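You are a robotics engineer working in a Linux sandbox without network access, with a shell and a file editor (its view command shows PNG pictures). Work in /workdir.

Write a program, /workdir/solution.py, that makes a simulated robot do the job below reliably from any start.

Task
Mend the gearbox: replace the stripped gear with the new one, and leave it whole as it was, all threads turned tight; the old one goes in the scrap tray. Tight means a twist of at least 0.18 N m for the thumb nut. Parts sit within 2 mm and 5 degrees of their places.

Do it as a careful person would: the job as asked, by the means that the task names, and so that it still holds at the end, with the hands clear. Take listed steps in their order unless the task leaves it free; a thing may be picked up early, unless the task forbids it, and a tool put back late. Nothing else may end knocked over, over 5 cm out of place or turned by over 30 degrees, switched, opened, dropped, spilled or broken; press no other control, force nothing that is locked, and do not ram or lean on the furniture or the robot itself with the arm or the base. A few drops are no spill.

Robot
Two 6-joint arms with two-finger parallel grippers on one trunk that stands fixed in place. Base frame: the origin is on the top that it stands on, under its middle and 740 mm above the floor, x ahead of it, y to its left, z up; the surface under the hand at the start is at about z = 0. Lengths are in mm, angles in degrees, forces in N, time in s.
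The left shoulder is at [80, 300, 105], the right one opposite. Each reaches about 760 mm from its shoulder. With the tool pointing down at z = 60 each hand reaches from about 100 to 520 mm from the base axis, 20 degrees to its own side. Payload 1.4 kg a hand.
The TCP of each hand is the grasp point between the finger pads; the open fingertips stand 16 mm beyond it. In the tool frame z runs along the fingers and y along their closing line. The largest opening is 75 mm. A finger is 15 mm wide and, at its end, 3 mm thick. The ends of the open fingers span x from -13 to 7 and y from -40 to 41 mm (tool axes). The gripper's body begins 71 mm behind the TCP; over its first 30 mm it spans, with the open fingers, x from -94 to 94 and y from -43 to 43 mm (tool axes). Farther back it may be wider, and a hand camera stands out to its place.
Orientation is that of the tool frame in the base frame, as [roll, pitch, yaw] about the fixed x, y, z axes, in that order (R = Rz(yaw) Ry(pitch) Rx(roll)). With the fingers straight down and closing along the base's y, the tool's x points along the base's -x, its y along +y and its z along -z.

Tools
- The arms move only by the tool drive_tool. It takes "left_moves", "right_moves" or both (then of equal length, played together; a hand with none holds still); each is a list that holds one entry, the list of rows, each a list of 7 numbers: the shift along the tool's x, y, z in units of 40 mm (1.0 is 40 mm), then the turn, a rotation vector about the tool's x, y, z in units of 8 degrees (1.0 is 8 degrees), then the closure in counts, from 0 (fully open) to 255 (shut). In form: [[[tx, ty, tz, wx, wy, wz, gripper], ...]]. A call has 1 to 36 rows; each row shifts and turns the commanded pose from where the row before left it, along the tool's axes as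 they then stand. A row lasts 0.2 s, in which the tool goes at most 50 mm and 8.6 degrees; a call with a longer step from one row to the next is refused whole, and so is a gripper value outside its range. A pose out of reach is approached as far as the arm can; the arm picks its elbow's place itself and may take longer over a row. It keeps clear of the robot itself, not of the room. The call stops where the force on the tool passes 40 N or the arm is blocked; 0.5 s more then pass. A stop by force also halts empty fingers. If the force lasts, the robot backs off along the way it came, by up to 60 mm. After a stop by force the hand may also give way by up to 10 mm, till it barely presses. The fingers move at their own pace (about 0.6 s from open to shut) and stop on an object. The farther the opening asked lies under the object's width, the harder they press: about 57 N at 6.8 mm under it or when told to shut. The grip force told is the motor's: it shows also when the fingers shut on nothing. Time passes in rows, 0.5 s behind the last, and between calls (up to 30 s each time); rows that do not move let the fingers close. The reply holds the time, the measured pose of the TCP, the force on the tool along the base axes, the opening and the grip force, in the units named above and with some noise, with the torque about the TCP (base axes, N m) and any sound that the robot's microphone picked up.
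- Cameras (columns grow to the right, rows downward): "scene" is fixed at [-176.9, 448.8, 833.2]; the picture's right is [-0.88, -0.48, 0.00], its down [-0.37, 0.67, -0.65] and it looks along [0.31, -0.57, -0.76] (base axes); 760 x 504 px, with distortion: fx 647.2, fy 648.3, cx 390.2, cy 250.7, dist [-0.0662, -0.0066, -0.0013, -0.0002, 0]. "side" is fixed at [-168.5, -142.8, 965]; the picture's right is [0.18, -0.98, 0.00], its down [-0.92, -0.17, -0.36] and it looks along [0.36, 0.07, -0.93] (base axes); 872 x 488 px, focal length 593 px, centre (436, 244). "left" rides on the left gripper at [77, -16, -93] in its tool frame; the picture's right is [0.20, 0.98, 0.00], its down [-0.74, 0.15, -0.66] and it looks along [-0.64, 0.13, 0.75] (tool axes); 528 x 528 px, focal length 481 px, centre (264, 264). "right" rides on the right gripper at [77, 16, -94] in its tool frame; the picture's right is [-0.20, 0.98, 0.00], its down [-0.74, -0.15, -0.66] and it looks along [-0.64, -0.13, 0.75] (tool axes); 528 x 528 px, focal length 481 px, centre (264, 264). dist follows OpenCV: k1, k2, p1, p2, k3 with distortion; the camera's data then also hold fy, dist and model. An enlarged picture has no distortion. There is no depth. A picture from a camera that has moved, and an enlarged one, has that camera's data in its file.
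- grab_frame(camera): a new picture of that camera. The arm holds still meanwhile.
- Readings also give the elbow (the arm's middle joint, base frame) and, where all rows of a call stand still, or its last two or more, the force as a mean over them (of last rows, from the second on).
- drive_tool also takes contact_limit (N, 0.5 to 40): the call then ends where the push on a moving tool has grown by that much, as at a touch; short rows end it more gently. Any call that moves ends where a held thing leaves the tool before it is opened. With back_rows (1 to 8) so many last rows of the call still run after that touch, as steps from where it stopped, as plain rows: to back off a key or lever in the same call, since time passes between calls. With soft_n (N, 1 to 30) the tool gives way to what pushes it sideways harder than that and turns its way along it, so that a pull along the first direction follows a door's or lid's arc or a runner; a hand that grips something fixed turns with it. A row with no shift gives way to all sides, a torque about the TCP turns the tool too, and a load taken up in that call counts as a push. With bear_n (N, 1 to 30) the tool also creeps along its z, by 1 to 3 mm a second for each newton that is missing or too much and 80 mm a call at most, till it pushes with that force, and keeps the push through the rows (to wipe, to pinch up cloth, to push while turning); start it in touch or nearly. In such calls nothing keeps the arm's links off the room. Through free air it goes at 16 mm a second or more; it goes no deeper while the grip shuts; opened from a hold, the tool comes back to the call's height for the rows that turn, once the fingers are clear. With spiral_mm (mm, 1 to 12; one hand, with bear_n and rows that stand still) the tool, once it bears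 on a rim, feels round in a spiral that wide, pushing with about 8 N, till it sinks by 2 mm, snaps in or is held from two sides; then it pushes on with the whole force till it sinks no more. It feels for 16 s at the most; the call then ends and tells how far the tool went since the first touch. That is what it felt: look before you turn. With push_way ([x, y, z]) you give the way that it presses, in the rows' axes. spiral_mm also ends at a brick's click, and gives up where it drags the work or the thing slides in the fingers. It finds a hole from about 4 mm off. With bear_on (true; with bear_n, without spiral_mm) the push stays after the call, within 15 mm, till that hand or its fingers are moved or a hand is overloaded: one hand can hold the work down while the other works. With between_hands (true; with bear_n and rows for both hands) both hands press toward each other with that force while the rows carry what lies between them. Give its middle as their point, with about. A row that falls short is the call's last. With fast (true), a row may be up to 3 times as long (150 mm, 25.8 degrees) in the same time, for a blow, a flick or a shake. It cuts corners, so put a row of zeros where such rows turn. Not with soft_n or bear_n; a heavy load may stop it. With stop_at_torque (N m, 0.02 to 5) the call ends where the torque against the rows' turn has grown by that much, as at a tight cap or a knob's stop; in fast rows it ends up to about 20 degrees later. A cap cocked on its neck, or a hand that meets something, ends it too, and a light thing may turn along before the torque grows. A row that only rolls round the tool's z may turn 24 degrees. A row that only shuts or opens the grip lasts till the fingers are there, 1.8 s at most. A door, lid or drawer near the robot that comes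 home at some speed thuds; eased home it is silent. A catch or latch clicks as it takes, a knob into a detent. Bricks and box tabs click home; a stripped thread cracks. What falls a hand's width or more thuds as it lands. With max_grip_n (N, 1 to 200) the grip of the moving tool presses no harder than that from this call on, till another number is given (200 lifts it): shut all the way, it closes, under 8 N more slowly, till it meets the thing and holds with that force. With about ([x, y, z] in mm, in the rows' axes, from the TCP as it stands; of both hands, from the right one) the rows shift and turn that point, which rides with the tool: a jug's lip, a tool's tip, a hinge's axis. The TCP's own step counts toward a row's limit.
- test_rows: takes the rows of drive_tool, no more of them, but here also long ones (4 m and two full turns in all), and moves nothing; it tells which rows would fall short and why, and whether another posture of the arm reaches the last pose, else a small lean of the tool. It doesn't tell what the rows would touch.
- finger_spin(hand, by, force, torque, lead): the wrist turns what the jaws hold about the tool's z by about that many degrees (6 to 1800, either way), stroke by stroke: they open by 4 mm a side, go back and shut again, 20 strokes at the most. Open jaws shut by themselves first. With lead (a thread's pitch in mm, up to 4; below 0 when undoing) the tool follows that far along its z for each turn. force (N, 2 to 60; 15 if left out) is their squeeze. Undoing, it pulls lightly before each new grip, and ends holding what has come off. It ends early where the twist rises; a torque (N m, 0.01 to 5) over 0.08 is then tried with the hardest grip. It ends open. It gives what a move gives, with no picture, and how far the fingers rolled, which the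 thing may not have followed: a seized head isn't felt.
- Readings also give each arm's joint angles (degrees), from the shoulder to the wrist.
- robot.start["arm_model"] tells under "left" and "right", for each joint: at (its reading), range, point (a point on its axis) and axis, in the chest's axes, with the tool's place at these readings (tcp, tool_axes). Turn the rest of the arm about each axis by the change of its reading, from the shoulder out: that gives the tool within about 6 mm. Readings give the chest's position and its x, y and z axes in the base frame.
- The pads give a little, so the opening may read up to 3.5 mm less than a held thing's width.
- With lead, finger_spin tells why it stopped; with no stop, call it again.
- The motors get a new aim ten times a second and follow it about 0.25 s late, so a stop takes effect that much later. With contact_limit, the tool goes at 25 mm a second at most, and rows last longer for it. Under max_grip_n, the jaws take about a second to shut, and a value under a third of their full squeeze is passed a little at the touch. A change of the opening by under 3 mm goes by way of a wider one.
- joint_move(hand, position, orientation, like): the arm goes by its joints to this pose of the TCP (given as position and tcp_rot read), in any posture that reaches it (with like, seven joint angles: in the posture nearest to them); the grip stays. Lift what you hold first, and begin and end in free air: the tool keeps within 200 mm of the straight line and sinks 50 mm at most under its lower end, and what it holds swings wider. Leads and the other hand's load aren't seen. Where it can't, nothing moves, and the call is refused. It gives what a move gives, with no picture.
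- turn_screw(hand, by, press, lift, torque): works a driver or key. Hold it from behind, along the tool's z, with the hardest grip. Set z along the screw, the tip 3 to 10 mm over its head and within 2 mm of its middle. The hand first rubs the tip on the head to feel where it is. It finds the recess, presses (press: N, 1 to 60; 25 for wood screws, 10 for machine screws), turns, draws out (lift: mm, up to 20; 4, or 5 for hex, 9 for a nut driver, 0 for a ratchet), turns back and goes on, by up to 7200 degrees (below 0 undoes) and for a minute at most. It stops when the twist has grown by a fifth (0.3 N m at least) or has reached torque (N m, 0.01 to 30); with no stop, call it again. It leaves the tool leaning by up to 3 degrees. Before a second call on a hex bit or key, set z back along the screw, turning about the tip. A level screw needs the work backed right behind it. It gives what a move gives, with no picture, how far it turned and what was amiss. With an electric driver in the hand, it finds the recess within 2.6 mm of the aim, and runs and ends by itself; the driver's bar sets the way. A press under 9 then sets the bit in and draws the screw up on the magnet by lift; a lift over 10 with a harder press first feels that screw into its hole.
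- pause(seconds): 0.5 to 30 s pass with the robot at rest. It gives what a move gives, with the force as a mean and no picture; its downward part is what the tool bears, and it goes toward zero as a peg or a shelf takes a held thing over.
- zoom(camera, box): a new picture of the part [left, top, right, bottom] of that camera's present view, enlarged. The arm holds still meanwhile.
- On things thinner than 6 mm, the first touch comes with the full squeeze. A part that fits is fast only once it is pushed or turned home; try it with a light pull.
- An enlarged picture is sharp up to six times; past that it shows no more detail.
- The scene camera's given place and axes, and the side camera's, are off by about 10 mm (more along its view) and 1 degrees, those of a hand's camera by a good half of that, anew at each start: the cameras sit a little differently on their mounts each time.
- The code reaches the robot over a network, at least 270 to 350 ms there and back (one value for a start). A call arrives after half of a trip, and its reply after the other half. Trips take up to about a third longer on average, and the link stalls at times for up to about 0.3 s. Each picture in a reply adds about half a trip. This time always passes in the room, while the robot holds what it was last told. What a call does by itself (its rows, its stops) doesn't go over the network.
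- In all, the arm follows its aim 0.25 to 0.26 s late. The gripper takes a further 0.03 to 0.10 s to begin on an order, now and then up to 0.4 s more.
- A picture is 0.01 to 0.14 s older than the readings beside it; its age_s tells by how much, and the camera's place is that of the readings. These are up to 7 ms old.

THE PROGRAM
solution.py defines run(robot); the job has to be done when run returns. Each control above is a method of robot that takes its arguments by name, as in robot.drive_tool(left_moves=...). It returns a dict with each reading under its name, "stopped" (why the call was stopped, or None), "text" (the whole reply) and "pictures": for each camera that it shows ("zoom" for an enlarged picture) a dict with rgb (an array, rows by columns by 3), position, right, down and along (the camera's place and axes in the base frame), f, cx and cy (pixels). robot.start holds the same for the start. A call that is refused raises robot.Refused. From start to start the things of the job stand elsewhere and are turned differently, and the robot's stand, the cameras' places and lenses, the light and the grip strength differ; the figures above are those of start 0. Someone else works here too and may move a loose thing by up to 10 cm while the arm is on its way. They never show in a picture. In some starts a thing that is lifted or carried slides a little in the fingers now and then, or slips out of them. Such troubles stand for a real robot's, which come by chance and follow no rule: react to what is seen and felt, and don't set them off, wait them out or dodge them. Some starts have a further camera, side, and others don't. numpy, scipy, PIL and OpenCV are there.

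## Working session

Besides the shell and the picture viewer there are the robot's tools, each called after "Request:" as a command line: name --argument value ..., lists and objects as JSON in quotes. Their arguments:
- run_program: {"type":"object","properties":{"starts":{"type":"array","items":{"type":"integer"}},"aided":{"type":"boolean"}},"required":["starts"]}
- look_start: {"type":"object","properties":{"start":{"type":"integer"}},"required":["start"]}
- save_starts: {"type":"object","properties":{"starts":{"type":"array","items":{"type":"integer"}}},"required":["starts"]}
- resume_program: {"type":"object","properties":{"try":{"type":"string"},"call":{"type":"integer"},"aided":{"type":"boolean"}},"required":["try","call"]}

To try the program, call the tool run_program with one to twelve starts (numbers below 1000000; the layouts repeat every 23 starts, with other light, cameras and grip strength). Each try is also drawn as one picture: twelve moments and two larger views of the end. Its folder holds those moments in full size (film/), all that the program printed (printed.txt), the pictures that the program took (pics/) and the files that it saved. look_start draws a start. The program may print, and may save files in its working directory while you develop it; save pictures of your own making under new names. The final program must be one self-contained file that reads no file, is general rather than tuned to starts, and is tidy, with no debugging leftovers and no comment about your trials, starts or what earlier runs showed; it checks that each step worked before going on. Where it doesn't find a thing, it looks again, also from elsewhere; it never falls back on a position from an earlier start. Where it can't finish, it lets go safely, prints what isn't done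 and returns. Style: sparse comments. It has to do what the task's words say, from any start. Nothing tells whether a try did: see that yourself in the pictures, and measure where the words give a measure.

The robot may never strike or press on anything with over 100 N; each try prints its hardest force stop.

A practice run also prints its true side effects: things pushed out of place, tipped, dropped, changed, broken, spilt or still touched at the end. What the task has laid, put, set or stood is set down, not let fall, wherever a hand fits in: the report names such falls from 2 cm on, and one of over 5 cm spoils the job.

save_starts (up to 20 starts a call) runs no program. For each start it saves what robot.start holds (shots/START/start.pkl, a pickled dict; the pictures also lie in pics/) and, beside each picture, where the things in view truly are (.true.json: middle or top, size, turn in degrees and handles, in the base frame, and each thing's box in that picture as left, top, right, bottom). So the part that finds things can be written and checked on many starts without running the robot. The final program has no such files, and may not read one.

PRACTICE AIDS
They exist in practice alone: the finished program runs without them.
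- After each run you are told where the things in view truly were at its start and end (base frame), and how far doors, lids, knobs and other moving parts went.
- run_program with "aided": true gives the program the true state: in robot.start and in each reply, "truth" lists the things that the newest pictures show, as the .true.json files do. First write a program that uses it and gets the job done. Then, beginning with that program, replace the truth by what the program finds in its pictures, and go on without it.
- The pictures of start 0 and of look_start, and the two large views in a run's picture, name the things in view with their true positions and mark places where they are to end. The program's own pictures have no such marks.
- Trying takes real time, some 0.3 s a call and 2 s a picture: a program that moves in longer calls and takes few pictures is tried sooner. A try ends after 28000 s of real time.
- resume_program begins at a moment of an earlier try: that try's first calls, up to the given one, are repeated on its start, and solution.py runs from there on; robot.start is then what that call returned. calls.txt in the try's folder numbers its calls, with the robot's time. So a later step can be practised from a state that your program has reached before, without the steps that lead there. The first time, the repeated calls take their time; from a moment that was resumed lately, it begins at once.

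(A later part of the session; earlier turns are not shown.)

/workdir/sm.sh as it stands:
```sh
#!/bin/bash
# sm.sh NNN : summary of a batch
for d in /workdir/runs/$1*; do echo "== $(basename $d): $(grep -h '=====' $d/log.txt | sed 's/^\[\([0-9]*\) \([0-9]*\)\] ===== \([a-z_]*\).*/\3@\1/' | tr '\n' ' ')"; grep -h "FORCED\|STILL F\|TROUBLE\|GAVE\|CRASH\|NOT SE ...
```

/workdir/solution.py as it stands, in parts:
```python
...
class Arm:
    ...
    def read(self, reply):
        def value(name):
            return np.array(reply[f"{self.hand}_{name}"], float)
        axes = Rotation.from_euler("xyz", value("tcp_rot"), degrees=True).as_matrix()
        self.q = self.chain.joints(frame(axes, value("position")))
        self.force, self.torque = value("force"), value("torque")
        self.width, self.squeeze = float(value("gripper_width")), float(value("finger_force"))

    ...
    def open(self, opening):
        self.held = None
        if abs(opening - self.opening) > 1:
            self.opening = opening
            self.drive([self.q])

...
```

Request:
run_program --starts '[518,519,520,521,522,523,524,525,526,527,528,530]'

```text
start 518: the program ran to its end; ended at 702 s after 441 calls; force stops 0; side effects: none; picture: runs/041_start518/film.png
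truly, at the start (base frame, mm): wrist gearbox middle [142.0, -23.0, 46.0], turned -122.0 degrees; steel pinion middle [160.0, 7.0, 56.0], turned -107.0 degrees; output gear middle [118.0, -61.0, 56.0], turned -113.0 degrees; new gear middle [3.0, -175.0, 10.0], turned 126.0 degrees; clear cover middle [142.0, -23.0, 76.0], turned -122.0 degrees; thumb nut middle [142.0, -23.0, 93.0], turned -122.0 degrees; stripped gear middle [142.0, -23.0, 56.0], turned -122.0 degrees; scrap tray top [210.0, 180.0, 4.0], turned -90.0 degrees; leaflet middle [495.0, -205.0, 133.0], turned -93.0 degrees; lid middle [525.0, 240.0, 153.0], turned -80.0 degrees; penetrating oil can middle [525.0, 240.0, 81.0], turned -80.0 degrees; spacer sleeve middle [260.0, 290.0, 15.0], turned -80.0 degrees; scrap tray middle [210.0, 180.0, 15.0], turned -90.0 degrees; parts bin middle [525.0, -510.0, 63.0], turned -90.0 degrees
truly, at the end (base frame, mm): wrist gearbox middle [142.0, -23.0, 46.0], turned -122.0 degrees; steel pinion middle [160.0, 7.0, 56.0], turned -107.0 degrees; output gear middle [118.0, -62.0, 56.0], turned -113.0 degrees; new gear middle [142.0, -23.0, 56.0], turned 104.0 degrees; clear cover middle [142.0, -23.0, 76.0], turned -122.0 degrees; thumb nut middle [142.0, -23.0, 93.0], turned -65.0 degrees; stripped gear middle [210.0, 181.0, 14.0], turned -111.0 degrees; scrap tray top [210.0, 180.0, 4.0], turned -90.0 degrees; spacer sleeve middle [260.0, 290.0, 15.0], turned -80.0 degrees; scrap tray middle [210.0, 180.0, 15.0], turned -90.0 degrees; parts bin middle [525.0, -510.0, 63.0], turned -90.0 degrees; lid middle [525.0, 240.0, 153.0], turned -80.0 degrees; leaflet middle [495.0, -205.0, 133.0], turned -93.0 degrees; penetrating oil can middle [525.0, 240.0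, 81.0], turned -80.0 degrees

start 519: the program ran to its end; ended at 690 s after 404 calls; force stops 0; side effects: none; picture: runs/041_start519/film.png
truly, at the start (base frame, mm): wrist gearbox middle [209.0, -120.0, 46.0], turned -70.0 degrees; steel pinion middle [197.0, -87.0, 56.0], turned -55.0 degrees; output gear middle [224.0, -163.0, 56.0], turned -61.0 degrees; new gear middle [98.0, -18.0, 10.0], turned -32.0 degrees; clear cover middle [209.0, -120.0, 76.0], turned -70.0 degrees; thumb nut middle [209.0, -120.0, 93.0], turned -70.0 degrees; stripped gear middle [209.0, -120.0, 56.0], turned -70.0 degrees; scrap tray top [210.0, 180.0, 4.0], turned -90.0 degrees; lid middle [525.0, 240.0, 153.0], turned -80.0 degrees; penetrating oil can middle [525.0, 240.0, 81.0], turned -80.0 degrees; leaflet middle [445.0, -194.0, 133.0], turned -81.0 degrees; spacer sleeve middle [260.0, 290.0, 15.0], turned -80.0 degrees; scrap tray middle [210.0, 180.0, 15.0], turned -90.0 degrees; parts bin middle [525.0, -510.0, 63.0], turned -90.0 degrees
truly, at the end (base frame, mm): wrist gearbox middle [209.0, -120.0, 46.0], turned -70.0 degrees; steel pinion middle [197.0, -87.0, 56.0], turned -56.0 degrees; output gear middle [224.0, -163.0, 56.0], turned -61.0 degrees; new gear middle [209.0, -120.0, 56.0], turned -26.0 degrees; clear cover middle [209.0, -120.0, 76.0], turned -71.0 degrees; thumb nut middle [209.0, -120.0, 93.0], turned -37.0 degrees; stripped gear middle [209.0, 181.0, 14.0], turned 148.0 degrees; scrap tray top [210.0, 180.0, 4.0], turned -90.0 degrees; spacer sleeve middle [260.0, 290.0, 15.0], turned -80.0 degrees; scrap tray middle [210.0, 180.0, 15.0], turned -90.0 degrees; leaflet middle [445.0, -194.0, 133.0], turned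 -81.0 degrees; parts bin middle [525.0, -510.0, 63.0], turned -90.0 degrees; lid middle [525.0, 240.0, 153.0], turned -80.0 degrees; penetrating oil can middle [525.0, 240.0, 81.0], turned -80.0 degrees

start 520: the program ran to its end; ended at 663 s after 404 calls; force stops 0; side effects: none; picture: runs/041_start520/film.png
truly, at the start (base frame, mm): wrist gearbox middle [191.0, 55.0, 46.0], turned -72.0 degrees; steel pinion middle [181.0, 89.0, 56.0], turned -57.0 degrees; output gear middle [205.0, 12.0, 56.0], turned -63.0 degrees; new gear middle [66.0, -134.0, 10.0], turned 166.0 degrees; clear cover middle [191.0, 55.0, 76.0], turned -72.0 degrees; thumb nut middle [191.0, 55.0, 93.0], turned -72.0 degrees; stripped gear middle [191.0, 55.0, 56.0], turned -72.0 degrees; scrap tray top [210.0, 380.0, 4.0], turned -90.0 degrees; lid middle [525.0, 440.0, 153.0], turned -80.0 degrees; penetrating oil can middle [525.0, 440.0, 81.0], turned -80.0 degrees; parts bin middle [525.0, -310.0, 63.0], turned -90.0 degrees; spacer sleeve middle [260.0, 490.0, 15.0], turned -80.0 degrees; scrap tray middle [210.0, 380.0, 15.0], turned -90.0 degrees; leaflet middle [435.0, 81.0, 133.0], turned -77.0 degrees
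truly, at the end (base frame, mm): wrist gearbox middle [191.0, 55.0, 46.0], turned -72.0 degrees; steel pinion middle [181.0, 89.0, 56.0], turned -56.0 degrees; output gear middle [205.0, 12.0, 56.0], turned -62.0 degrees; new gear middle [191.0, 55.0, 56.0], turned 16.0 degrees; clear cover middle [191.0, 55.0, 76.0], turned -72.0 degrees; thumb nut middle [191.0, 55.0, 93.0], turned -27.0 degrees; stripped gear middle [209.0, 382.0, 14.0], turned 128.0 degrees; scrap tray top [210.0, 380.0, 4.0], turned -90.0 degrees; scrap tray middle [210.0, 380.0, 15.0], turned -90.0 degrees; spacer sleeve middle [260.0, 490.0, 15.0], turned -80.0 degrees; lid middle [525.0, 440.0, 153.0], turned -80.0 degrees; penetrating oil can middle [525.0, 440.0, 81.0], turned -80.0 degrees; parts bin middle [525.0, -310.0, 63.0], turned -90.0 degrees; knurled nut middle [245.0, -758.0, 7.0], turned -90.0 degrees; leaflet middle [435.0, 81.0, 133.0], turned -77.0 degrees; knurled nut middle [245.0, -814.0, 7.0], turned -90.0 degrees

start 521: the program ran to its end; ended at 594 s after 381 calls; force stops 0; side effects: none; picture: runs/041_start521/film.png
truly, at the start (base frame, mm): wrist gearbox middle [134.0, 120.0, 46.0], turned -9.0 degrees; steel pinion middle [99.0, 126.0, 56.0], turned 6.0 degrees; output gear middle [179.0, 113.0, 56.0], turned 0.0 degrees; new gear middle [155.0, -113.0, 10.0], turned -144.0 degrees; clear cover middle [134.0, 120.0, 76.0], turned -9.0 degrees; thumb nut middle [134.0, 120.0, 93.0], turned -9.0 degrees; stripped gear middle [134.0, 120.0, 56.0], turned -9.0 degrees; scrap tray top [210.0, 380.0, 4.0], turned -90.0 degrees; lid middle [525.0, 440.0, 153.0], turned -80.0 degrees; parts bin middle [525.0, -310.0, 63.0], turned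 -90.0 degrees; penetrating oil can middle [525.0, 440.0, 81.0], turned -80.0 degrees; spacer sleeve middle [260.0, 490.0, 15.0], turned -80.0 degrees; scrap tray middle [210.0, 380.0, 15.0], turned -90.0 degrees; leaflet middle [405.0, 98.0, 133.0], turned -84.0 degrees
truly, at the end (base frame, mm): wrist gearbox middle [134.0, 120.0, 46.0], turned -9.0 degrees; steel pinion middle [99.0, 126.0, 56.0], turned 6.0 degrees; output gear middle [179.0, 113.0, 56.0], turned -1.0 degrees; new gear middle [134.0, 120.0, 56.0], turned -99.0 degrees; clear cover middle [134.0, 120.0, 76.0], turned -9.0 degrees; thumb nut middle [134.0, 120.0, 93.0], turned 59.0 degrees; stripped gear middle [208.0, 383.0, 14.0], turned 130.0 degrees; scrap tray top [210.0, 380.0, 4.0], turned -90.0 degrees; scrap tray middle [210.0, 380.0, 15.0], turned -90.0 degrees; spacer sleeve middle [260.0, 490.0, 15.0], turned -80.0 degrees; lid middle [525.0, 440.0, 153.0], turned -80.0 degrees; penetrating oil can middle [525.0, 440.0, 81.0], turned -80.0 degrees; parts bin middle [525.0, -310.0, 63.0], turned -90.0 degrees; knurled nut middle [245.0, -758.0, 7.0], turned -90.0 degrees; leaflet middle [405.0, 98.0, 133.0], turned -84.0 degrees; knurled nut middle [245.0, -814.0, 7.0], turned -90.0 degrees

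start 522: the program ran to its end; ended at 716 s after 413 calls; force stops 0; side effects: none; picture: runs/041_start522/film.png
truly, at the start (base frame, mm): wrist gearbox middle [152.0, 20.0, 46.0], turned -90.0 degrees; steel pinion middle [153.0, 55.0, 56.0], turned -75.0 degrees; output gear middle [152.0, -25.0, 56.0], turned -81.0 degrees; new gear middle [220.0, -157.0, 10.0], turned -98.0 degrees; clear cover middle [152.0, 20.0, 76.0], turned -90.0 degrees; thumb nut middle [152.0, 20.0, 93.0], turned -90.0 degrees; stripped gear middle [152.0, 20.0, 56.0], turned -90.0 degrees; scrap tray top [210.0, 380.0, 4.0], turned -90.0 degrees; parts bin middle [525.0, -310.0, 63.0], turned -90.0 degrees; scrap tray middle [210.0, 380.0, 15.0], turned -90.0 degrees; leaflet middle [430.0, 132.0, 133.0], turned -87.0 degrees; spacer sleeve middle [260.0, 490.0, 15.0], turned -80.0 degrees; lid middle [525.0, 440.0, 153.0], turned -80.0 degrees; penetrating oil can middle [525.0, 440.0, 81.0], turned -80.0 degrees; parts bin middle [525.0, -690.0, 63.0], turned -87.0 degrees
truly, at the end (base frame, mm): wrist gearbox middle [152.0, 20.0, 46.0], turned -90.0 degrees; steel pinion middle [153.0, 56.0, 56.0], turned -77.0 degrees; output gear middle [152.0, -25.0, 56.0], turned -82.0 degrees; new gear middle [153.0, 20.0, 56.0], turned -90.0 degrees; clear cover middle [152.0, 20.0, 76.0], turned -90.0 degrees; thumb nut middle [152.0, 20.0, 93.0], turned -27.0 degrees; stripped gear middle [207.0, 381.0, 14.0], turned -10.0 degrees; scrap tray top [210.0, 380.0, 4.0], turned -90.0 degrees; scrap tray middle [210.0, 380.0, 15.0], turned -90.0 degrees; spacer sleeve middle [260.0, 490.0, 15.0], turned -80.0 degrees; lid middle [525.0, 440.0, 153.0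], turned -80.0 degrees; penetrating oil can middle [525.0, 440.0, 81.0], turned -80.0 degrees; parts bin middle [525.0, -310.0, 63.0], turned -90.0 degrees; leaflet middle [430.0, 132.0, 133.0], turned -87.0 degrees; knurled nut middle [245.0, -758.0, 7.0], turned -90.0 degrees; knurled nut middle [245.0, -814.0, 7.0], turned -90.0 degrees

start 523: the program ran to its end; ended at 650 s after 410 calls; force stops 0; side effects: none; picture: runs/041_start523/film.png
truly, at the start (base frame, mm): wrist gearbox middle [213.0, 117.0, 46.0], turned -31.0 degrees; steel pinion middle [182.0, 136.0, 56.0], turned -16.0 degrees; output gear middle [251.0, 94.0, 56.0], turned -22.0 degrees; new gear middle [58.0, -83.0, 10.0], turned 39.0 degrees; clear cover middle [213.0, 117.0, 76.0], turned -31.0 degrees; thumb nut middle [213.0, 117.0, 93.0], turned -31.0 degrees; stripped gear middle [213.0, 117.0, 56.0], turned -31.0 degrees; scrap tray top [210.0, 380.0, 4.0], turned -90.0 degrees; parts bin middle [525.0, -310.0, 63.0], turned -90.0 degrees; lid middle [525.0, 440.0, 153.0], turned -80.0 degrees; penetrating oil can middle [525.0, 440.0, 81.0], turned -80.0 degrees; scrap tray middle [210.0, 380.0, 15.0], turned -90.0 degrees; spacer sleeve middle [260.0, 490.0, 15.0], turned -80.0 degrees; leaflet middle [475.0, 11.0, 133.0], turned -80.0 degrees; parts bin middle [525.0, -690.0, 63.0], turned -87.0 degrees
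truly, at the end (base frame, mm): wrist gearbox middle [213.0, 117.0, 46.0], turned -31.0 degrees; steel pinion middle [183.0, 136.0, 56.0], turned -13.0 degrees; output gear middle [252.0, 94.0, 56.0], turned -21.0 degrees; new gear middle [213.0, 118.0, 56.0], turned 13.0 degrees; clear cover middle [213.0, 118.0, 76.0], turned -31.0 degrees; thumb nut middle [213.0, 117.0, 93.0], turned 15.0 degrees; stripped gear middle [205.0, 379.0, 14.0], turned 130.0 degrees; scrap tray top [210.0, 380.0, 4.0], turned -90.0 degrees; scrap tray middle [210.0, 380.0, 15.0], turned -90.0 degrees; spacer sleeve middle [260.0, 490.0, 15.0], turned -80.0 degrees; lid middle [525.0, 440.0, 153.0], turned -80.0 degrees; penetrating oil can middle [525.0, 440.0, 81.0], turned -80.0 degrees; parts bin middle [525.0, -310.0, 63.0], turned -90.0 degrees; knurled nut middle [245.0, -758.0, 7.0], turned -90.0 degrees; knurled nut middle [245.0, -814.0, 7.0], turned -90.0 degrees; parts bin middle [525.0, -690.0, 63.0], turned -87.0 degrees

start 524: the program ran to its end; ended at 702 s after 434 calls; force stops 0; side effects: none; picture: runs/041_start524/film.png
truly, at the start (base frame, mm): wrist gearbox middle [239.0, -34.0, 46.0], turned -150.0 degrees; steel pinion middle [270.0, -16.0, 56.0], turned -135.0 degrees; output gear middle [200.0, -57.0, 56.0], turned -141.0 degrees; new gear middle [25.0, -89.0, 10.0], turned -120.0 degrees; clear cover middle [239.0, -34.0, 76.0], turned -150.0 degrees; thumb nut middle [239.0, -34.0, 93.0], turned -150.0 degrees; stripped gear middle [239.0, -34.0, 56.0], turned -150.0 degrees; scrap tray top [210.0, 180.0, 4.0], turned -90.0 degrees; lid middle [525.0, 240.0, 153.0], turned -80.0 degrees; penetrating oil can middle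 [525.0, 240.0, 81.0], turned -80.0 degrees; spacer sleeve middle [260.0, 290.0, 15.0], turned -80.0 degrees; leaflet middle [504.0, -137.0, 133.0], turned -82.0 degrees; scrap tray middle [210.0, 180.0, 15.0], turned -90.0 degrees; parts bin middle [525.0, -510.0, 63.0], turned -90.0 degrees
truly, at the end (base frame, mm): wrist gearbox middle [239.0, -34.0, 46.0], turned -149.0 degrees; steel pinion middle [270.0, -16.0, 56.0], turned -133.0 degrees; output gear middle [200.0, -57.0, 56.0], turned -140.0 degrees; new gear middle [239.0, -34.0, 56.0], turned 8.0 degrees; clear cover middle [239.0, -34.0, 76.0], turned -149.0 degrees; thumb nut middle [239.0, -34.0, 93.0], turned -41.0 degrees; stripped gear middle [207.0, 181.0, 14.0], turned 170.0 degrees; scrap tray top [210.0, 180.0, 4.0], turned -90.0 degrees; spacer sleeve middle [260.0, 290.0, 15.0], turned -80.0 degrees; scrap tray middle [210.0, 180.0, 15.0], turned -90.0 degrees; parts bin middle [525.0, -510.0, 63.0], turned -90.0 degrees; lid middle [525.0, 240.0, 153.0], turned -80.0 degrees; penetrating oil can middle [525.0, 240.0, 81.0], turned -80.0 degrees; leaflet middle [504.0, -137.0, 133.0], turned -82.0 degrees

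start 525: the program ran to its end; ended at 618 s after 388 calls; force stops 0; side effects: none; picture: runs/041_start525/film.png
truly, at the start (base frame, mm): wrist gearbox middle [174.0, 165.0, 46.0], turned -87.0 degrees; steel pinion middle [172.0, 200.0, 56.0], turned -72.0 degrees; output gear middle [177.0, 120.0, 56.0], turned -78.0 degrees; new gear middle [79.0, -65.0, 10.0], turned 60.0 degrees; clear cover middle [174.0, 165.0, 76.0], turned -87.0 degrees; thumb nut middle [174.0, 165.0, 93.0], turned -87.0 degrees; stripped gear middle [174.0, 165.0, 56.0], turned -87.0 degrees; scrap tray top [210.0, 380.0, 4.0], turned -90.0 degrees; parts bin middle [525.0, -310.0, 63.0], turned -90.0 degrees; scrap tray middle [210.0, 380.0, 15.0], turned -90.0 degrees; spacer sleeve middle [260.0, 490.0, 15.0], turned -80.0 degrees; lid middle [525.0, 440.0, 153.0], turned -80.0 degrees; penetrating oil can middle [525.0, 440.0, 81.0], turned -80.0 degrees; leaflet middle [446.0, 65.0, 133.0], turned -87.0 degrees; parts bin middle [525.0, -690.0, 63.0], turned -87.0 degrees
truly, at the end (base frame, mm): wrist gearbox middle [174.0, 165.0, 46.0], turned -86.0 degrees; steel pinion middle [171.0, 201.0, 56.0], turned -71.0 degrees; output gear middle [176.0, 120.0, 56.0], turned -77.0 degrees; new gear middle [174.0, 165.0, 56.0], turned 161.0 degrees; clear cover middle [173.0, 165.0, 76.0], turned -86.0 degrees; thumb nut middle [174.0, 165.0, 93.0], turned 30.0 degrees; stripped gear middle [204.0, 383.0, 14.0], turned -29.0 degrees; scrap tray top [210.0, 380.0, 4.0], turned -90.0 degrees; scrap tray middle [210.0, 380.0, 15.0], turned -90.0 degrees; spacer sleeve middle [260.0, 490.0, 15.0], turned -80.0 degrees; lid middle [525.0, 440.0, 153.0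], turned -80.0 degrees; penetrating oil can middle [525.0, 440.0, 81.0], turned -80.0 degrees; parts bin middle [525.0, -310.0, 63.0], turned -90.0 degrees; knurled nut middle [245.0, -758.0, 7.0], turned -90.0 degrees; knurled nut middle [245.0, -814.0, 7.0], turned -90.0 degrees; parts bin middle [525.0, -690.0, 63.0], turned -87.0 degrees

start 526: the program ran to its end; ended at 692 s after 414 calls; force stops 0; side effects: none; picture: runs/041_start526/film.png
truly, at the start (base frame, mm): wrist gearbox middle [188.0, 3.0, 46.0], turned -136.0 degrees; steel pinion middle [213.0, 27.0, 56.0], turned -121.0 degrees; output gear middle [155.0, -29.0, 56.0], turned -127.0 degrees; new gear middle [110.0, -163.0, 10.0], turned 65.0 degrees; clear cover middle [188.0, 3.0, 76.0], turned -136.0 degrees; thumb nut middle [188.0, 3.0, 93.0], turned -136.0 degrees; stripped gear middle [188.0, 3.0, 56.0], turned -136.0 degrees; scrap tray top [210.0, 380.0, 4.0], turned -90.0 degrees; parts bin middle [525.0, -310.0, 63.0], turned -90.0 degrees; scrap tray middle [210.0, 380.0, 15.0], turned -90.0 degrees; spacer sleeve middle [260.0, 490.0, 15.0], turned -80.0 degrees; lid middle [525.0, 440.0, 153.0], turned -80.0 degrees; leaflet middle [440.0, 67.0, 133.0], turned -103.0 degrees; penetrating oil can middle [525.0, 440.0, 81.0], turned -80.0 degrees; parts bin middle [525.0, -690.0, 63.0], turned -87.0 degrees
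truly, at the end (base frame, mm): wrist gearbox middle [188.0, 3.0, 46.0], turned -136.0 degrees; steel pinion middle [213.0, 27.0, 56.0], turned -121.0 degrees; output gear middle [155.0, -29.0, 56.0], turned -127.0 degrees; new gear middle [188.0, 2.0, 56.0], turned 179.0 degrees; clear cover middle [188.0, 3.0, 76.0], turned -136.0 degrees; thumb nut middle [188.0, 3.0, 93.0], turned -74.0 degrees; stripped gear middle [211.0, 379.0, 14.0], turned 150.0 degrees; scrap tray top [210.0, 380.0, 4.0], turned -90.0 degrees; scrap tray middle [210.0, 380.0, 15.0], turned -90.0 degrees; spacer sleeve middle [260.0, 490.0, 15.0], turned -80.0 degrees; lid middle [525.0, 440.0, 153.0], turned -80.0 degrees; penetrating oil can middle [525.0, 440.0, 81.0], turned -80.0 degrees; parts bin middle [525.0, -310.0, 63.0], turned -90.0 degrees; knurled nut middle [245.0, -758.0, 7.0], turned -90.0 degrees; leaflet middle [440.0, 67.0, 133.0], turned -103.0 degrees; knurled nut middle [245.0, -814.0, 7.0], turned -90.0 degrees

start 527: the program ran to its end; ended at 662 s after 405 calls; force stops 0; side effects: none; picture: runs/041_start527/film.png
truly, at the start (base frame, mm): wrist gearbox middle [88.0, -137.0, 46.0], turned -27.0 degrees; steel pinion middle [57.0, -121.0, 56.0], turned -12.0 degrees; output gear middle [129.0, -157.0, 56.0], turned -18.0 degrees; new gear middle [234.0, -27.0, 10.0], turned -89.0 degrees; clear cover middle [88.0, -137.0, 76.0], turned -27.0 degrees; thumb nut middle [88.0, -137.0, 93.0], turned -27.0 degrees; stripped gear middle [88.0, -137.0, 56.0], turned -27.0 degrees; scrap tray top [210.0, 180.0, 4.0], turned -90.0 degrees; lid middle [525.0, 240.0, 153.0], turned -80.0 degrees; penetrating oil can middle [525.0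, 240.0, 81.0], turned -80.0 degrees; spacer sleeve middle [260.0, 290.0, 15.0], turned -80.0 degrees; scrap tray middle [210.0, 180.0, 15.0], turned -90.0 degrees; leaflet middle [432.0, -52.0, 133.0], turned -89.0 degrees; parts bin middle [525.0, -510.0, 63.0], turned -90.0 degrees
truly, at the end (base frame, mm): wrist gearbox middle [88.0, -137.0, 46.0], turned -27.0 degrees; steel pinion middle [57.0, -121.0, 56.0], turned -12.0 degrees; output gear middle [128.0, -158.0, 56.0], turned -18.0 degrees; new gear middle [88.0, -137.0, 56.0], turned -162.0 degrees; clear cover middle [88.0, -137.0, 76.0], turned -27.0 degrees; thumb nut middle [88.0, -137.0, 93.0], turned 15.0 degrees; stripped gear middle [217.0, 179.0, 14.0], turned -69.0 degrees; scrap tray top [210.0, 180.0, 4.0], turned -90.0 degrees; spacer sleeve middle [260.0, 290.0, 15.0], turned -80.0 degrees; scrap tray middle [210.0, 180.0, 15.0], turned -90.0 degrees; parts bin middle [525.0, -510.0, 63.0], turned -90.0 degrees; lid middle [525.0, 240.0, 153.0], turned -80.0 degrees; penetrating oil can middle [525.0, 240.0, 81.0], turned -80.0 degrees; leaflet middle [432.0, -52.0, 133.0], turned -89.0 degrees

start 528: the program ran to its end; ended at 747 s after 445 calls; force stops 0; side effects: none; picture: runs/041_start528/film.png
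truly, at the start (base frame, mm): wrist gearbox middle [144.0, -101.0, 46.0], turned -119.0 degrees; steel pinion middle [161.0, -70.0, 56.0], turned -104.0 degrees; output gear middle [122.0, -141.0, 56.0], turned -110.0 degrees; new gear middle [-24.0, -279.0, 10.0], turned 173.0 degrees; clear cover middle [144.0, -101.0, 76.0], turned -119.0 degrees; thumb nut middle [144.0, -101.0, 93.0], turned -119.0 degrees; stripped gear middle [144.0, -101.0, 56.0], turned -119.0 degrees; scrap tray top [160.0, 130.0, 4.0], turned -90.0 degrees; lid middle [475.0, 190.0, 153.0], turned -80.0 degrees; penetrating oil can middle [475.0, 190.0, 81.0], turned -80.0 degrees; leaflet middle [438.0, -215.0, 133.0], turned -83.0 degrees; spacer sleeve middle [210.0, 240.0, 15.0], turned -80.0 degrees; scrap tray middle [160.0, 130.0, 15.0], turned -90.0 degrees; parts bin middle [475.0, -560.0, 63.0], turned -90.0 degrees
truly, at the end (base frame, mm): wrist gearbox middle [144.0, -101.0, 46.0], turned -119.0 degrees; steel pinion middle [162.0, -70.0, 56.0], turned -103.0 degrees; output gear middle [122.0, -140.0, 56.0], turned -110.0 degrees; new gear middle [144.0, -101.0, 56.0], turned 60.0 degrees; clear cover middle [144.0, -101.0, 76.0], turned -119.0 degrees; thumb nut middle [144.0, -101.0, 93.0], turned -70.0 degrees; stripped gear middle [162.0, 129.0, 14.0], turned 128.0 degrees; scrap tray top [160.0, 130.0, 4.0], turned -90.0 degrees; spacer sleeve middle [210.0, 240.0, 15.0], turned -80.0 degrees; leaflet middle [438.0, -215.0, 133.0], turned -83.0 degrees; parts bin middle [475.0, -560.0, 63.0], turned -90.0 degrees; scrap tray middle [160.0, 130.0, 15.0], turned -90.0 degrees; lid middle [475.0, 190.0, 153.0], turned -80.0 degrees; penetrating oil can middle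 [475.0, 190.0, 81.0], turned -80.0 degrees

start 530: the program ran to its end; ended at 919 s after 617 calls; force stops 0; side effects: none; picture: runs/041_start530/film.png
truly, at the start (base frame, mm): wrist gearbox middle [311.0, -164.0, 46.0], turned -91.0 degrees; steel pinion middle [312.0, -129.0, 56.0], turned -76.0 degrees; output gear middle [311.0, -210.0, 56.0], turned -82.0 degrees; new gear middle [133.0, -152.0, 10.0], turned -124.0 degrees; clear cover middle [311.0, -164.0, 76.0], turned -91.0 degrees; thumb nut middle [311.0, -164.0, 93.0], turned -91.0 degrees; stripped gear middle [311.0, -164.0, 56.0], turned -91.0 degrees; scrap tray top [210.0, 180.0, 4.0], turned -90.0 degrees; lid middle [525.0, 240.0, 153.0], turned -80.0 degrees; penetrating oil can middle [525.0, 240.0, 81.0], turned -80.0 degrees; spacer sleeve middle [260.0, 290.0, 15.0], turned -80.0 degrees; leaflet middle [478.0, -80.0, 133.0], turned -86.0 degrees; scrap tray middle [210.0, 180.0, 15.0], turned -90.0 degrees; parts bin middle [525.0, -510.0, 63.0], turned -90.0 degrees
truly, at the end (base frame, mm): wrist gearbox middle [311.0, -164.0, 46.0], turned -91.0 degrees; steel pinion middle [312.0, -129.0, 56.0], turned -76.0 degrees; output gear middle [311.0, -210.0, 56.0], turned -82.0 degrees; new gear middle [311.0, -165.0, 56.0], turned -45.0 degrees; clear cover middle [312.0, -165.0, 76.0], turned -90.0 degrees; thumb nut middle [311.0, -164.0, 93.0], turned -109.0 degrees; stripped gear middle [210.0, 181.0, 14.0], turned -50.0 degrees; scrap tray top [210.0, 180.0, 4.0], turned -90.0 degrees; spacer sleeve middle [260.0, 290.0, 15.0], turned -80.0 degrees; scrap tray middle [210.0, 180.0, 15.0], turned -90.0 degrees; parts bin middle [525.0,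 -510.0, 63.0], turned -90.0 degrees; lid middle [525.0, 240.0, 153.0], turned -80.0 degrees; penetrating oil can middle [525.0, 240.0, 81.0], turned -80.0 degrees; leaflet middle [478.0, -80.0, 133.0], turned -86.0 degrees
```

```bash
cd /workdir && ./sm.sh 041 8 | sed 's/survey@0.*check_box/cb/' | cut -c1-160
```

```text
== 041_start518: cb@430 check_tray@436 clear_hands@441 end@441 
[184 296] TROUBLE Moved the stripped gear was not where it had been pick_up<fetch<put_in_tray<scrap_old_gear
   W71.7 W80.3 W80.3 T0.12 T0.15 T0.223 T0.307 
== 041_start519: cb@393 check_tray@399 clear_hands@404 end@404 
   W80.1 T0.2 T0.247 T0.223 T0.3 
== 041_start520: cb@393 check_tray@399 clear_hands@404 end@404 
[192 302] TROUBLE Moved the new gear was not where it had been pick_up<fetch<fit<fit_new_gear
   T0.16 T0.11 T0.177 T0.28 T0.32 
== 041_start521: cb@370 check_tray@376 clear_hands@381 end@381 
   W91.3 T0.14 T0.203 T0.263 T0.313 
== 041_start522: cb@402 check_tray@408 clear_hands@413 end@413 
[217 362] TROUBLE Moved the new gear was not where it had been pick_up<fetch<fit<fit_new_gear
   W79.8 T0.143 T0.233 T0.227 T0.377 
== 041_start523: cb@399 check_tray@405 clear_hands@410 end@410 
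[195 298] TROUBLE Moved the new gear was not where it had been pick_up<fetch<fit<fit_new_gear
   W65.0 W80.0 W80.0 W79.4 T0.157 T0.17 T0.307 
== 041_start524: cb@423 check_tray@429 clear_hands@434 end@434 
   W80.7 W65.0 W80.6 T0.137 T0.233 T0.207 T0.33 
== 041_start525: cb@377 check_tray@383 clear_hands@388 end@388 
[193 295] TROUBLE Moved the new gear was not where it had been pick_up<fetch<fit<fit_new_gear
   W80.2 W80.2 T0.097 T0.223 T0.22 T0.317 
== 041_start526: cb@403 check_tray@409 clear_hands@414 end@414 
[187 314] TROUBLE Moved the stripped gear was not where it had been pick_up<fetch<put_in_tray<scrap_old_gear
   T0.037 T0.143 T0.18 T0.25 T0.297 
== 041_start527: cb@394 check_tray@400 clear_hands@405 end@405 
[185 299] TROUBLE Moved the stripped gear was not where it had been pick_up<fetch<put_in_tray<scrap_old_gear
   T0.153 T0.21 T0.33 
== 041_start528: cb@434 check_tray@440 clear_hands@445 end@445 
[267 430] TROUBLE Slipped the cover slipped out of the fingers drive<follow<travel<approach<go
   W79.8 W65.4 W80.2 W80.3 W69.6 T0.177 T0.197 T0.273 T0.297 
== 041_start530: cb@606 check_tray@612 clear_hands@617 end@617 
[260 392] TROUBLE Moved the stripped gear was not where it had been pick_up<fetch<put_in_tray<scrap_old_gear
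[296 431] look r new gear NOT SEEN 0.79
[300 436] look r new gear NOT SEEN 0.46
[304 439] look r new gear NOT SEEN 0.55
[308 442] look r new gear NOT SEEN 0.39
   W79.9 W78.9 W80.8 W80.7 T0.15 T0.193 T0.183 T0.297 
```

```bash
cd /workdir && ls && wc -l src/*.py && cat src/[a-y]_*.py > solution.py && python3 - <<'E'
import ast,re,collections
s=open('solution.py').read()
t=ast.parse(s)
names=collections.Counter(re.findall(r'[A-Za-z_]\w*',s))
for n in ast.walk(t):
    if isinstance(n,(ast.FunctionDef,ast.ClassDef)) and names[n.name]<2: print('unused def',n.name)
    if isinstance(n,(ast.Import,ast.ImportFrom)):
        for a in n.names:
            k=a.asname or a.name
            if names[k]<2: print('unused import',k)
for n in t.body:
    if isinstance(n,ast.Assign):
        for x in ast.walk(n):
            if isinstance(x,ast.Name) and isinstance(x.ctx,ast.Store) and names[x.id]<2: print('unused const',x.id)
for f in ast.walk(t):
    if isinstance(f,ast.FunctionDef):
        st=set();ld=set()
        for x in ast.walk(f):
            if isinstance(x,ast.Name):
                (st if isinstance(x.ctx,ast.Store) else ld).add(x.id)
        for a in f.args.args:
            if a.arg not in ld and a.arg!='self': print('unused arg',f.name,a.arg)
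        for k in st-ld:
            if not k.startswith('_'): print('unused local',f.name,k)
attrs=collections.Counter()
for x in ast.walk(t):
    if isinstance(x,ast.Attribute) and isinstance(x.ctx,ast.Load): attrs[x.attr]+=1
for x in ast.walk(t):
    if isinstance(x,ast.Attribute) and isinstance(x.ctx,ast.Store) and attrs[x.attr]==0: print('unused attr',x.attr)
E
grep -n "open(\|print(\|truth\|pickle\|import " solution.py
```

```text
build.sh
dev
last.sh
lg.sh
mont.py
pics
runs
shots
sm.sh
solution.py
src
src_v1
src_v2
src_v3
src_v4
src_v5
start0
tr.py
v
  122 src/a_geom.py
  181 src/b_shapes.py
  277 src/c_vision.py
   44 src/d_chain.py
  184 src/e_arm.py
  180 src/f_room.py
  298 src/g_sight.py
  501 src/h_job.py
 1787 total
unused arg edges eye
unused attr force
6:import re
7:from contextlib import suppress
8:from copy import copy
9:from functools import cache, cached_property
10:from heapq import heappop, heappush
11:from itertools import groupby, product
13:import cv2
14:import numpy as np
15:from numpy.linalg import inv, norm
16:from scipy.ndimage import distance_transform_edt, grey_opening, map_coordinates
17:from scipy.optimize import least_squares
18:from scipy.spatial.transform import Rotation
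789:    def open(self, opening):
1111:            arm.open(WIDEST)
1324:        arm.open(part.shape.grip_width + 20)
1361:        arm.open(part.shape.grip_width + 16)
1425:        arm.open(part.shape.grip_width + 14)
1485:        arm.open(part.shape.grip_width + 14)
1519:        arm.open(Nut.grip_width + 16)
1543:        arm.open(Nut.grip_width + 16)
1584:                arm.open(Nut.grip_width + 16)
1619:                    arm.open(Nut.grip_width + 16)
1719:                arm.open(min(arm.width + 12, WIDEST))
1760:                    arm.open(arm.width + 14)
1785:            print(f"Stopped, as {trouble}. Not done: {'; '.join(what for _, what in steps[done:])}.")
1787:    print("The gearbox is mended and the stripped gear is in the scrap tray.")
```

```bash
cd /workdir && grep -n "\.force\b\|def edges\|_force" src/*.py; cat src/e_arm.py
```

```text
src/b_shapes.py:66:    def edges(self, eye):
src/b_shapes.py:86:    def edges(self, eye):
src/b_shapes.py:106:    def edges(self, eye):
src/b_shapes.py:126:    def edges(self, eye):
src/b_shapes.py:138:    def edges(self, eye):
src/b_shapes.py:155:    def edges(self, eye):
src/b_shapes.py:167:    def edges(self, eye):
src/e_arm.py:28:        self.force, self.torque = value("force"), value("torque")
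src/e_arm.py:29:        self.width, self.squeeze = float(value("gripper_width")), float(value("finger_force"))
# ---------------------------------------------------------------- one arm

WIDEST = 75.0


class Arm:
    """An arm's readings, what it has learnt about their errors, and its plain moves."""

    def __init__(self, robot, hand):
        self.robot, self.hand = robot, hand
        self.chain = Chain(robot.start["arm_model"][hand], 1 if hand == "right" else -1)
        self.read(robot.start)
        self.opening = WIDEST
        self.given_mount = inv(self.chain.pose(self.q)) @ camera_pose(robot.start["pictures"][hand])
        self.mount, self.mount_score = self.given_mount, 0.0
        # Offsets of the joints and of the tool, then x, y and yaw of the thing being watched.
        self.errors = np.zeros(12)
        self.doubt = np.diag(np.square([1.2, 1, 1, 3, 3, 3, 1, 1, 3, 0, 0, 0]))
        self.watched = self.held = self.grip = None
        usual = self.chain.joints(shift(*self.chain.foot + (300, 0), 80) @ DOWN)
        self.correct(lambda errors: (self.pose_at(usual, errors) - self.chain.pose(usual))[:3, 3], [2.5] * 3)

    def read(self, reply):
        def value(name):
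            return np.array(reply[f"{self.hand}_{name}"], float)
        axes = Rotation.from_euler("xyz", value("tcp_rot"), degrees=True).as_matrix()
        self.q = self.chain.joints(frame(axes, value("position")))
        self.force, self.torque = value("force"), value("torque")
        self.width, self.squeeze = float(value("gripper_width")), float(value("finger_force"))

    def pose_at(self, q, errors=None):
        errors = self.errors if errors is None else errors
        return self.chain.pose(q + errors[:6]) @ shift(*errors[6:9])

    @property
    def pose(self):
        return self.pose_at(self.q)

    def joints(self, pose):
        return self.chain.joints(pose @ shift(*-self.errors[6:9])) - self.errors[:6]

    def eased(self, pose):
        """The pose, leant outward as far as the wrist needs."""
        out = turn(z=bearing(pose[:2, 3] - self.chain.foot))
        for lean in range(0, 45, 3):
            leant = frame((out @ turn(y=-lean) @ out.T @ pose)[:3, :3], pose[:3, 3])
            if self.joints(leant)[3] < self.chain.limits[3, 1] - 6:
                break
        return leant

    # ---- seeing

    def view(self):
        picture = self.robot.grab_frame(camera=self.hand)["pictures"][self.hand]
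        self.q = self.chain.joints(camera_pose(picture) @ inv(self.given_mount))
        if self.mount_score < 0.8 and self.width > WIDEST - 0.5:
            self.find_mount(picture)
        return View(picture, self.pose @ self.mount, [(Fingers(self.width), self.pose)])

    def find_mount(self, picture):
        """The open fingers in the picture tell how the camera truly sits."""
        view = View(picture, DOWN @ self.given_mount)
        guesses = [DOWN @ shift(x, 0, z) for x in (0, -7, 7, -14, 14) for z in range(-18, 19, 3)]
        pose, score = locate(view, FingerOutline(WIDEST), guesses, 22, (5, 5, 5, 0.6, 0.6, 0.6), 6)
        if score > max(self.mount_score, 0.6):
            self.mount, self.mount_score = inv(pose) @ view.pose, score

    def correct(self, misfit, spread):
        """Kalman step toward errors that make the misfit vanish."""
        miss = misfit(self.errors)
        slope = np.array([misfit(self.errors + e) - miss for e in 0.01 * np.eye(12)]).T / 0.01
        gain = self.doubt @ slope.T @ inv(slope @ self.doubt @ slope.T + np.diag(np.square(spread)))
        self.errors -= gain @ miss
        self.doubt -= gain @ slope @ self.doubt

    def learn(self, thing, pose):
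        """A thing that stands level on the mat shows how far the readings are off."""
        in_tool, middle = inv(self.pose) @ pose, shift(z=thing.shape.middle)

        def misfit(errors):
            seen = self.pose_at(self.q, errors) @ in_tool @ middle
            return np.r_[seen[:2, 3] - errors[9:11], wrap(yaw_of(seen) - errors[11]),
                         seen[2, 3] - middle[2, 3], np.degrees(seen[:2, 2])]

        if self.watched is not thing or abs(misfit(self.errors)[:3] / (12, 12, 4)).max() > 1:
            self.errors[9:] += misfit(self.errors)[:3]
            self.doubt[9:], self.doubt[:, 9:], self.doubt[9:, 9:] = 0, 0, 1e4 * np.eye(3)
        self.doubt[:6, :6] += 0.06 ** 2 * np.eye(6)
        self.correct(misfit, thing.shape.rough * np.array([0.5, 0.5, 0.2, 0.7, 0.2, 0.2]))
        self.watched = thing
        return self.pose @ in_tool

    # ---- moving

    def spaced(self, path, pace=40.0, spin=8.0, most=None):
        """Joint angles for rows of even length along a path in joint space."""
        fine = [path[0]]
        for a, b in zip(path, path[1:]):
            fine += list(np.linspace(a, b, int(abs(b - a).max() / 6) + 2)[1:])
        poses = [self.chain.pose(q) for q in fine]
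        steps = np.array([twist(inv(a) @ b) for a, b in zip(poses, poses[1:])])
        clock = np.r_[0, np.cumsum(np.maximum(norm(steps[:, :3], axis=1) / pace, norm(steps[:, 3:], axis=1) / spin))]
        ticks = np.linspace(0, clock[-1], min(int(clock[-1]) + 1, most or 1000) + 1)[1:]
        return list(np.array([np.interp(ticks, clock, joint) for joint in np.transpose(fine)]).T)

    def moves(self, aims):
        """Rows count from the measured pose, which makes up for what the joints trail."""
        poses, closure = [self.chain.pose(q) for q in (self.q, *aims)], round(255 * max(1 - self.opening / WIDEST, 0))
        rows = [[*(twist(inv(a) @ b) / (40, 40, 40, 8, 8, 8)).round(5).tolist(), closure] for a, b in zip(poses, poses[1:])]
        return {f"{self.hand}_moves": [rows]}

    def drive(self, aims, **options):
        """One call. Tells whether it ran to its end."""
        reply = self.robot.drive_tool(**self.moves(aims), **options)
        self.read(reply)
        if self.held and not self.holds(self.held):
            part, self.held = self.held, None
            part.pose = self.pose @ self.grip
            raise Slipped(part, f"the {part.name} slipped out of the fingers")
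        if reply["stopped"] and not self.held:
            self.opening = self.width
        short = abs(twist(inv(self.pose) @ self.pose_at(aims[-1]))).max() if "out of reach" in reply["text"] else 0
        whole = not reply["stopped"] and short < 10
        if not whole and not options.keys() & {"contact_limit", "stop_at_torque"}:
            raise Bumped(f"the {self.hand} arm was stopped: {reply['stopped'] or 'out of reach'}")
        return whole

    def follow(self, path, pace=40.0, spin=8.0, **options):
        while path:
            path = self.spaced([self.q, *path], pace, spin)
            if not self.drive(path[:36], **options):
                return False
            del path[:36]
        return True

    def objection(self, way, onward=()):
        """What the robot has against a path, apart from its very beginning."""
        aims = [*self.spaced([self.q, *way], 20.0, most=36 - len(onward)), *onward]
        text = self.robot.test_rows(**self.moves(aims))["text"]
        rows = re.search(r"fall short: row ([\d, ]+)", text)
        return text if rows and int(rows[1].split(",")[-1]) > min(2, len(aims) - 1) else ""

    def line(self, goal, start=None):
        start = self.pose if start is None else start
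        count = int(abs(twist(inv(start) @ goal)).max() / 15) + 1
        return [self.joints(blend(start, goal, k / count)) for k in range(1, count + 1)]

    def settle(self, goal, within=0.6, tries=4):
        """Go straight to a pose in free air, and again till the hand is there."""
        for attempt in range(tries):
            off = twist(inv(goal) @ self.pose)
            if max(norm(off[:2]), abs(off[2]) / 1.5, norm(off[3:])) < within:
                return
            self.follow(self.line(goal), pace=15.0, spin=6.0)
            if norm((goal - self.pose)[:3, 3]) > (9 if attempt else 16):
                raise Trouble(f"the {self.hand} hand does not get to its place")

    def feel(self, goal, limit=4.0, pace=3.0):
        """Go straight toward a pose till something is touched. Tells whether the way was free."""
        return self.follow(self.line(goal), pace=pace, spin=2.0, contact_limit=limit)

    def rise(self, height):
        self.follow(self.line(self.eased(shift(z=height) @ self.pose)), pace=12.0)

    def open(self, opening):
        self.held = None
        if abs(opening - self.opening) > 1:
            self.opening = opening
            self.drive([self.q])

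    def holds(self, part):
        if self.squeeze <= 6:
            self.read(self.robot.pause(seconds=0.7))
        return self.squeeze > 6 and -5 < self.width - part.shape.grip_width < 4

    def shut(self, part):
        """Close only a little under the part's width, so that nothing thinner can be caught."""
        self.watched, self.opening = None, part.shape.grip_width - 8.5
        self.drive([self.q] * 2)
        if not self.holds(part):
            raise Trouble(f"the fingers did not get hold of the {part.name}")
        self.held, self.grip = part, inv(self.pose) @ part.pose
```

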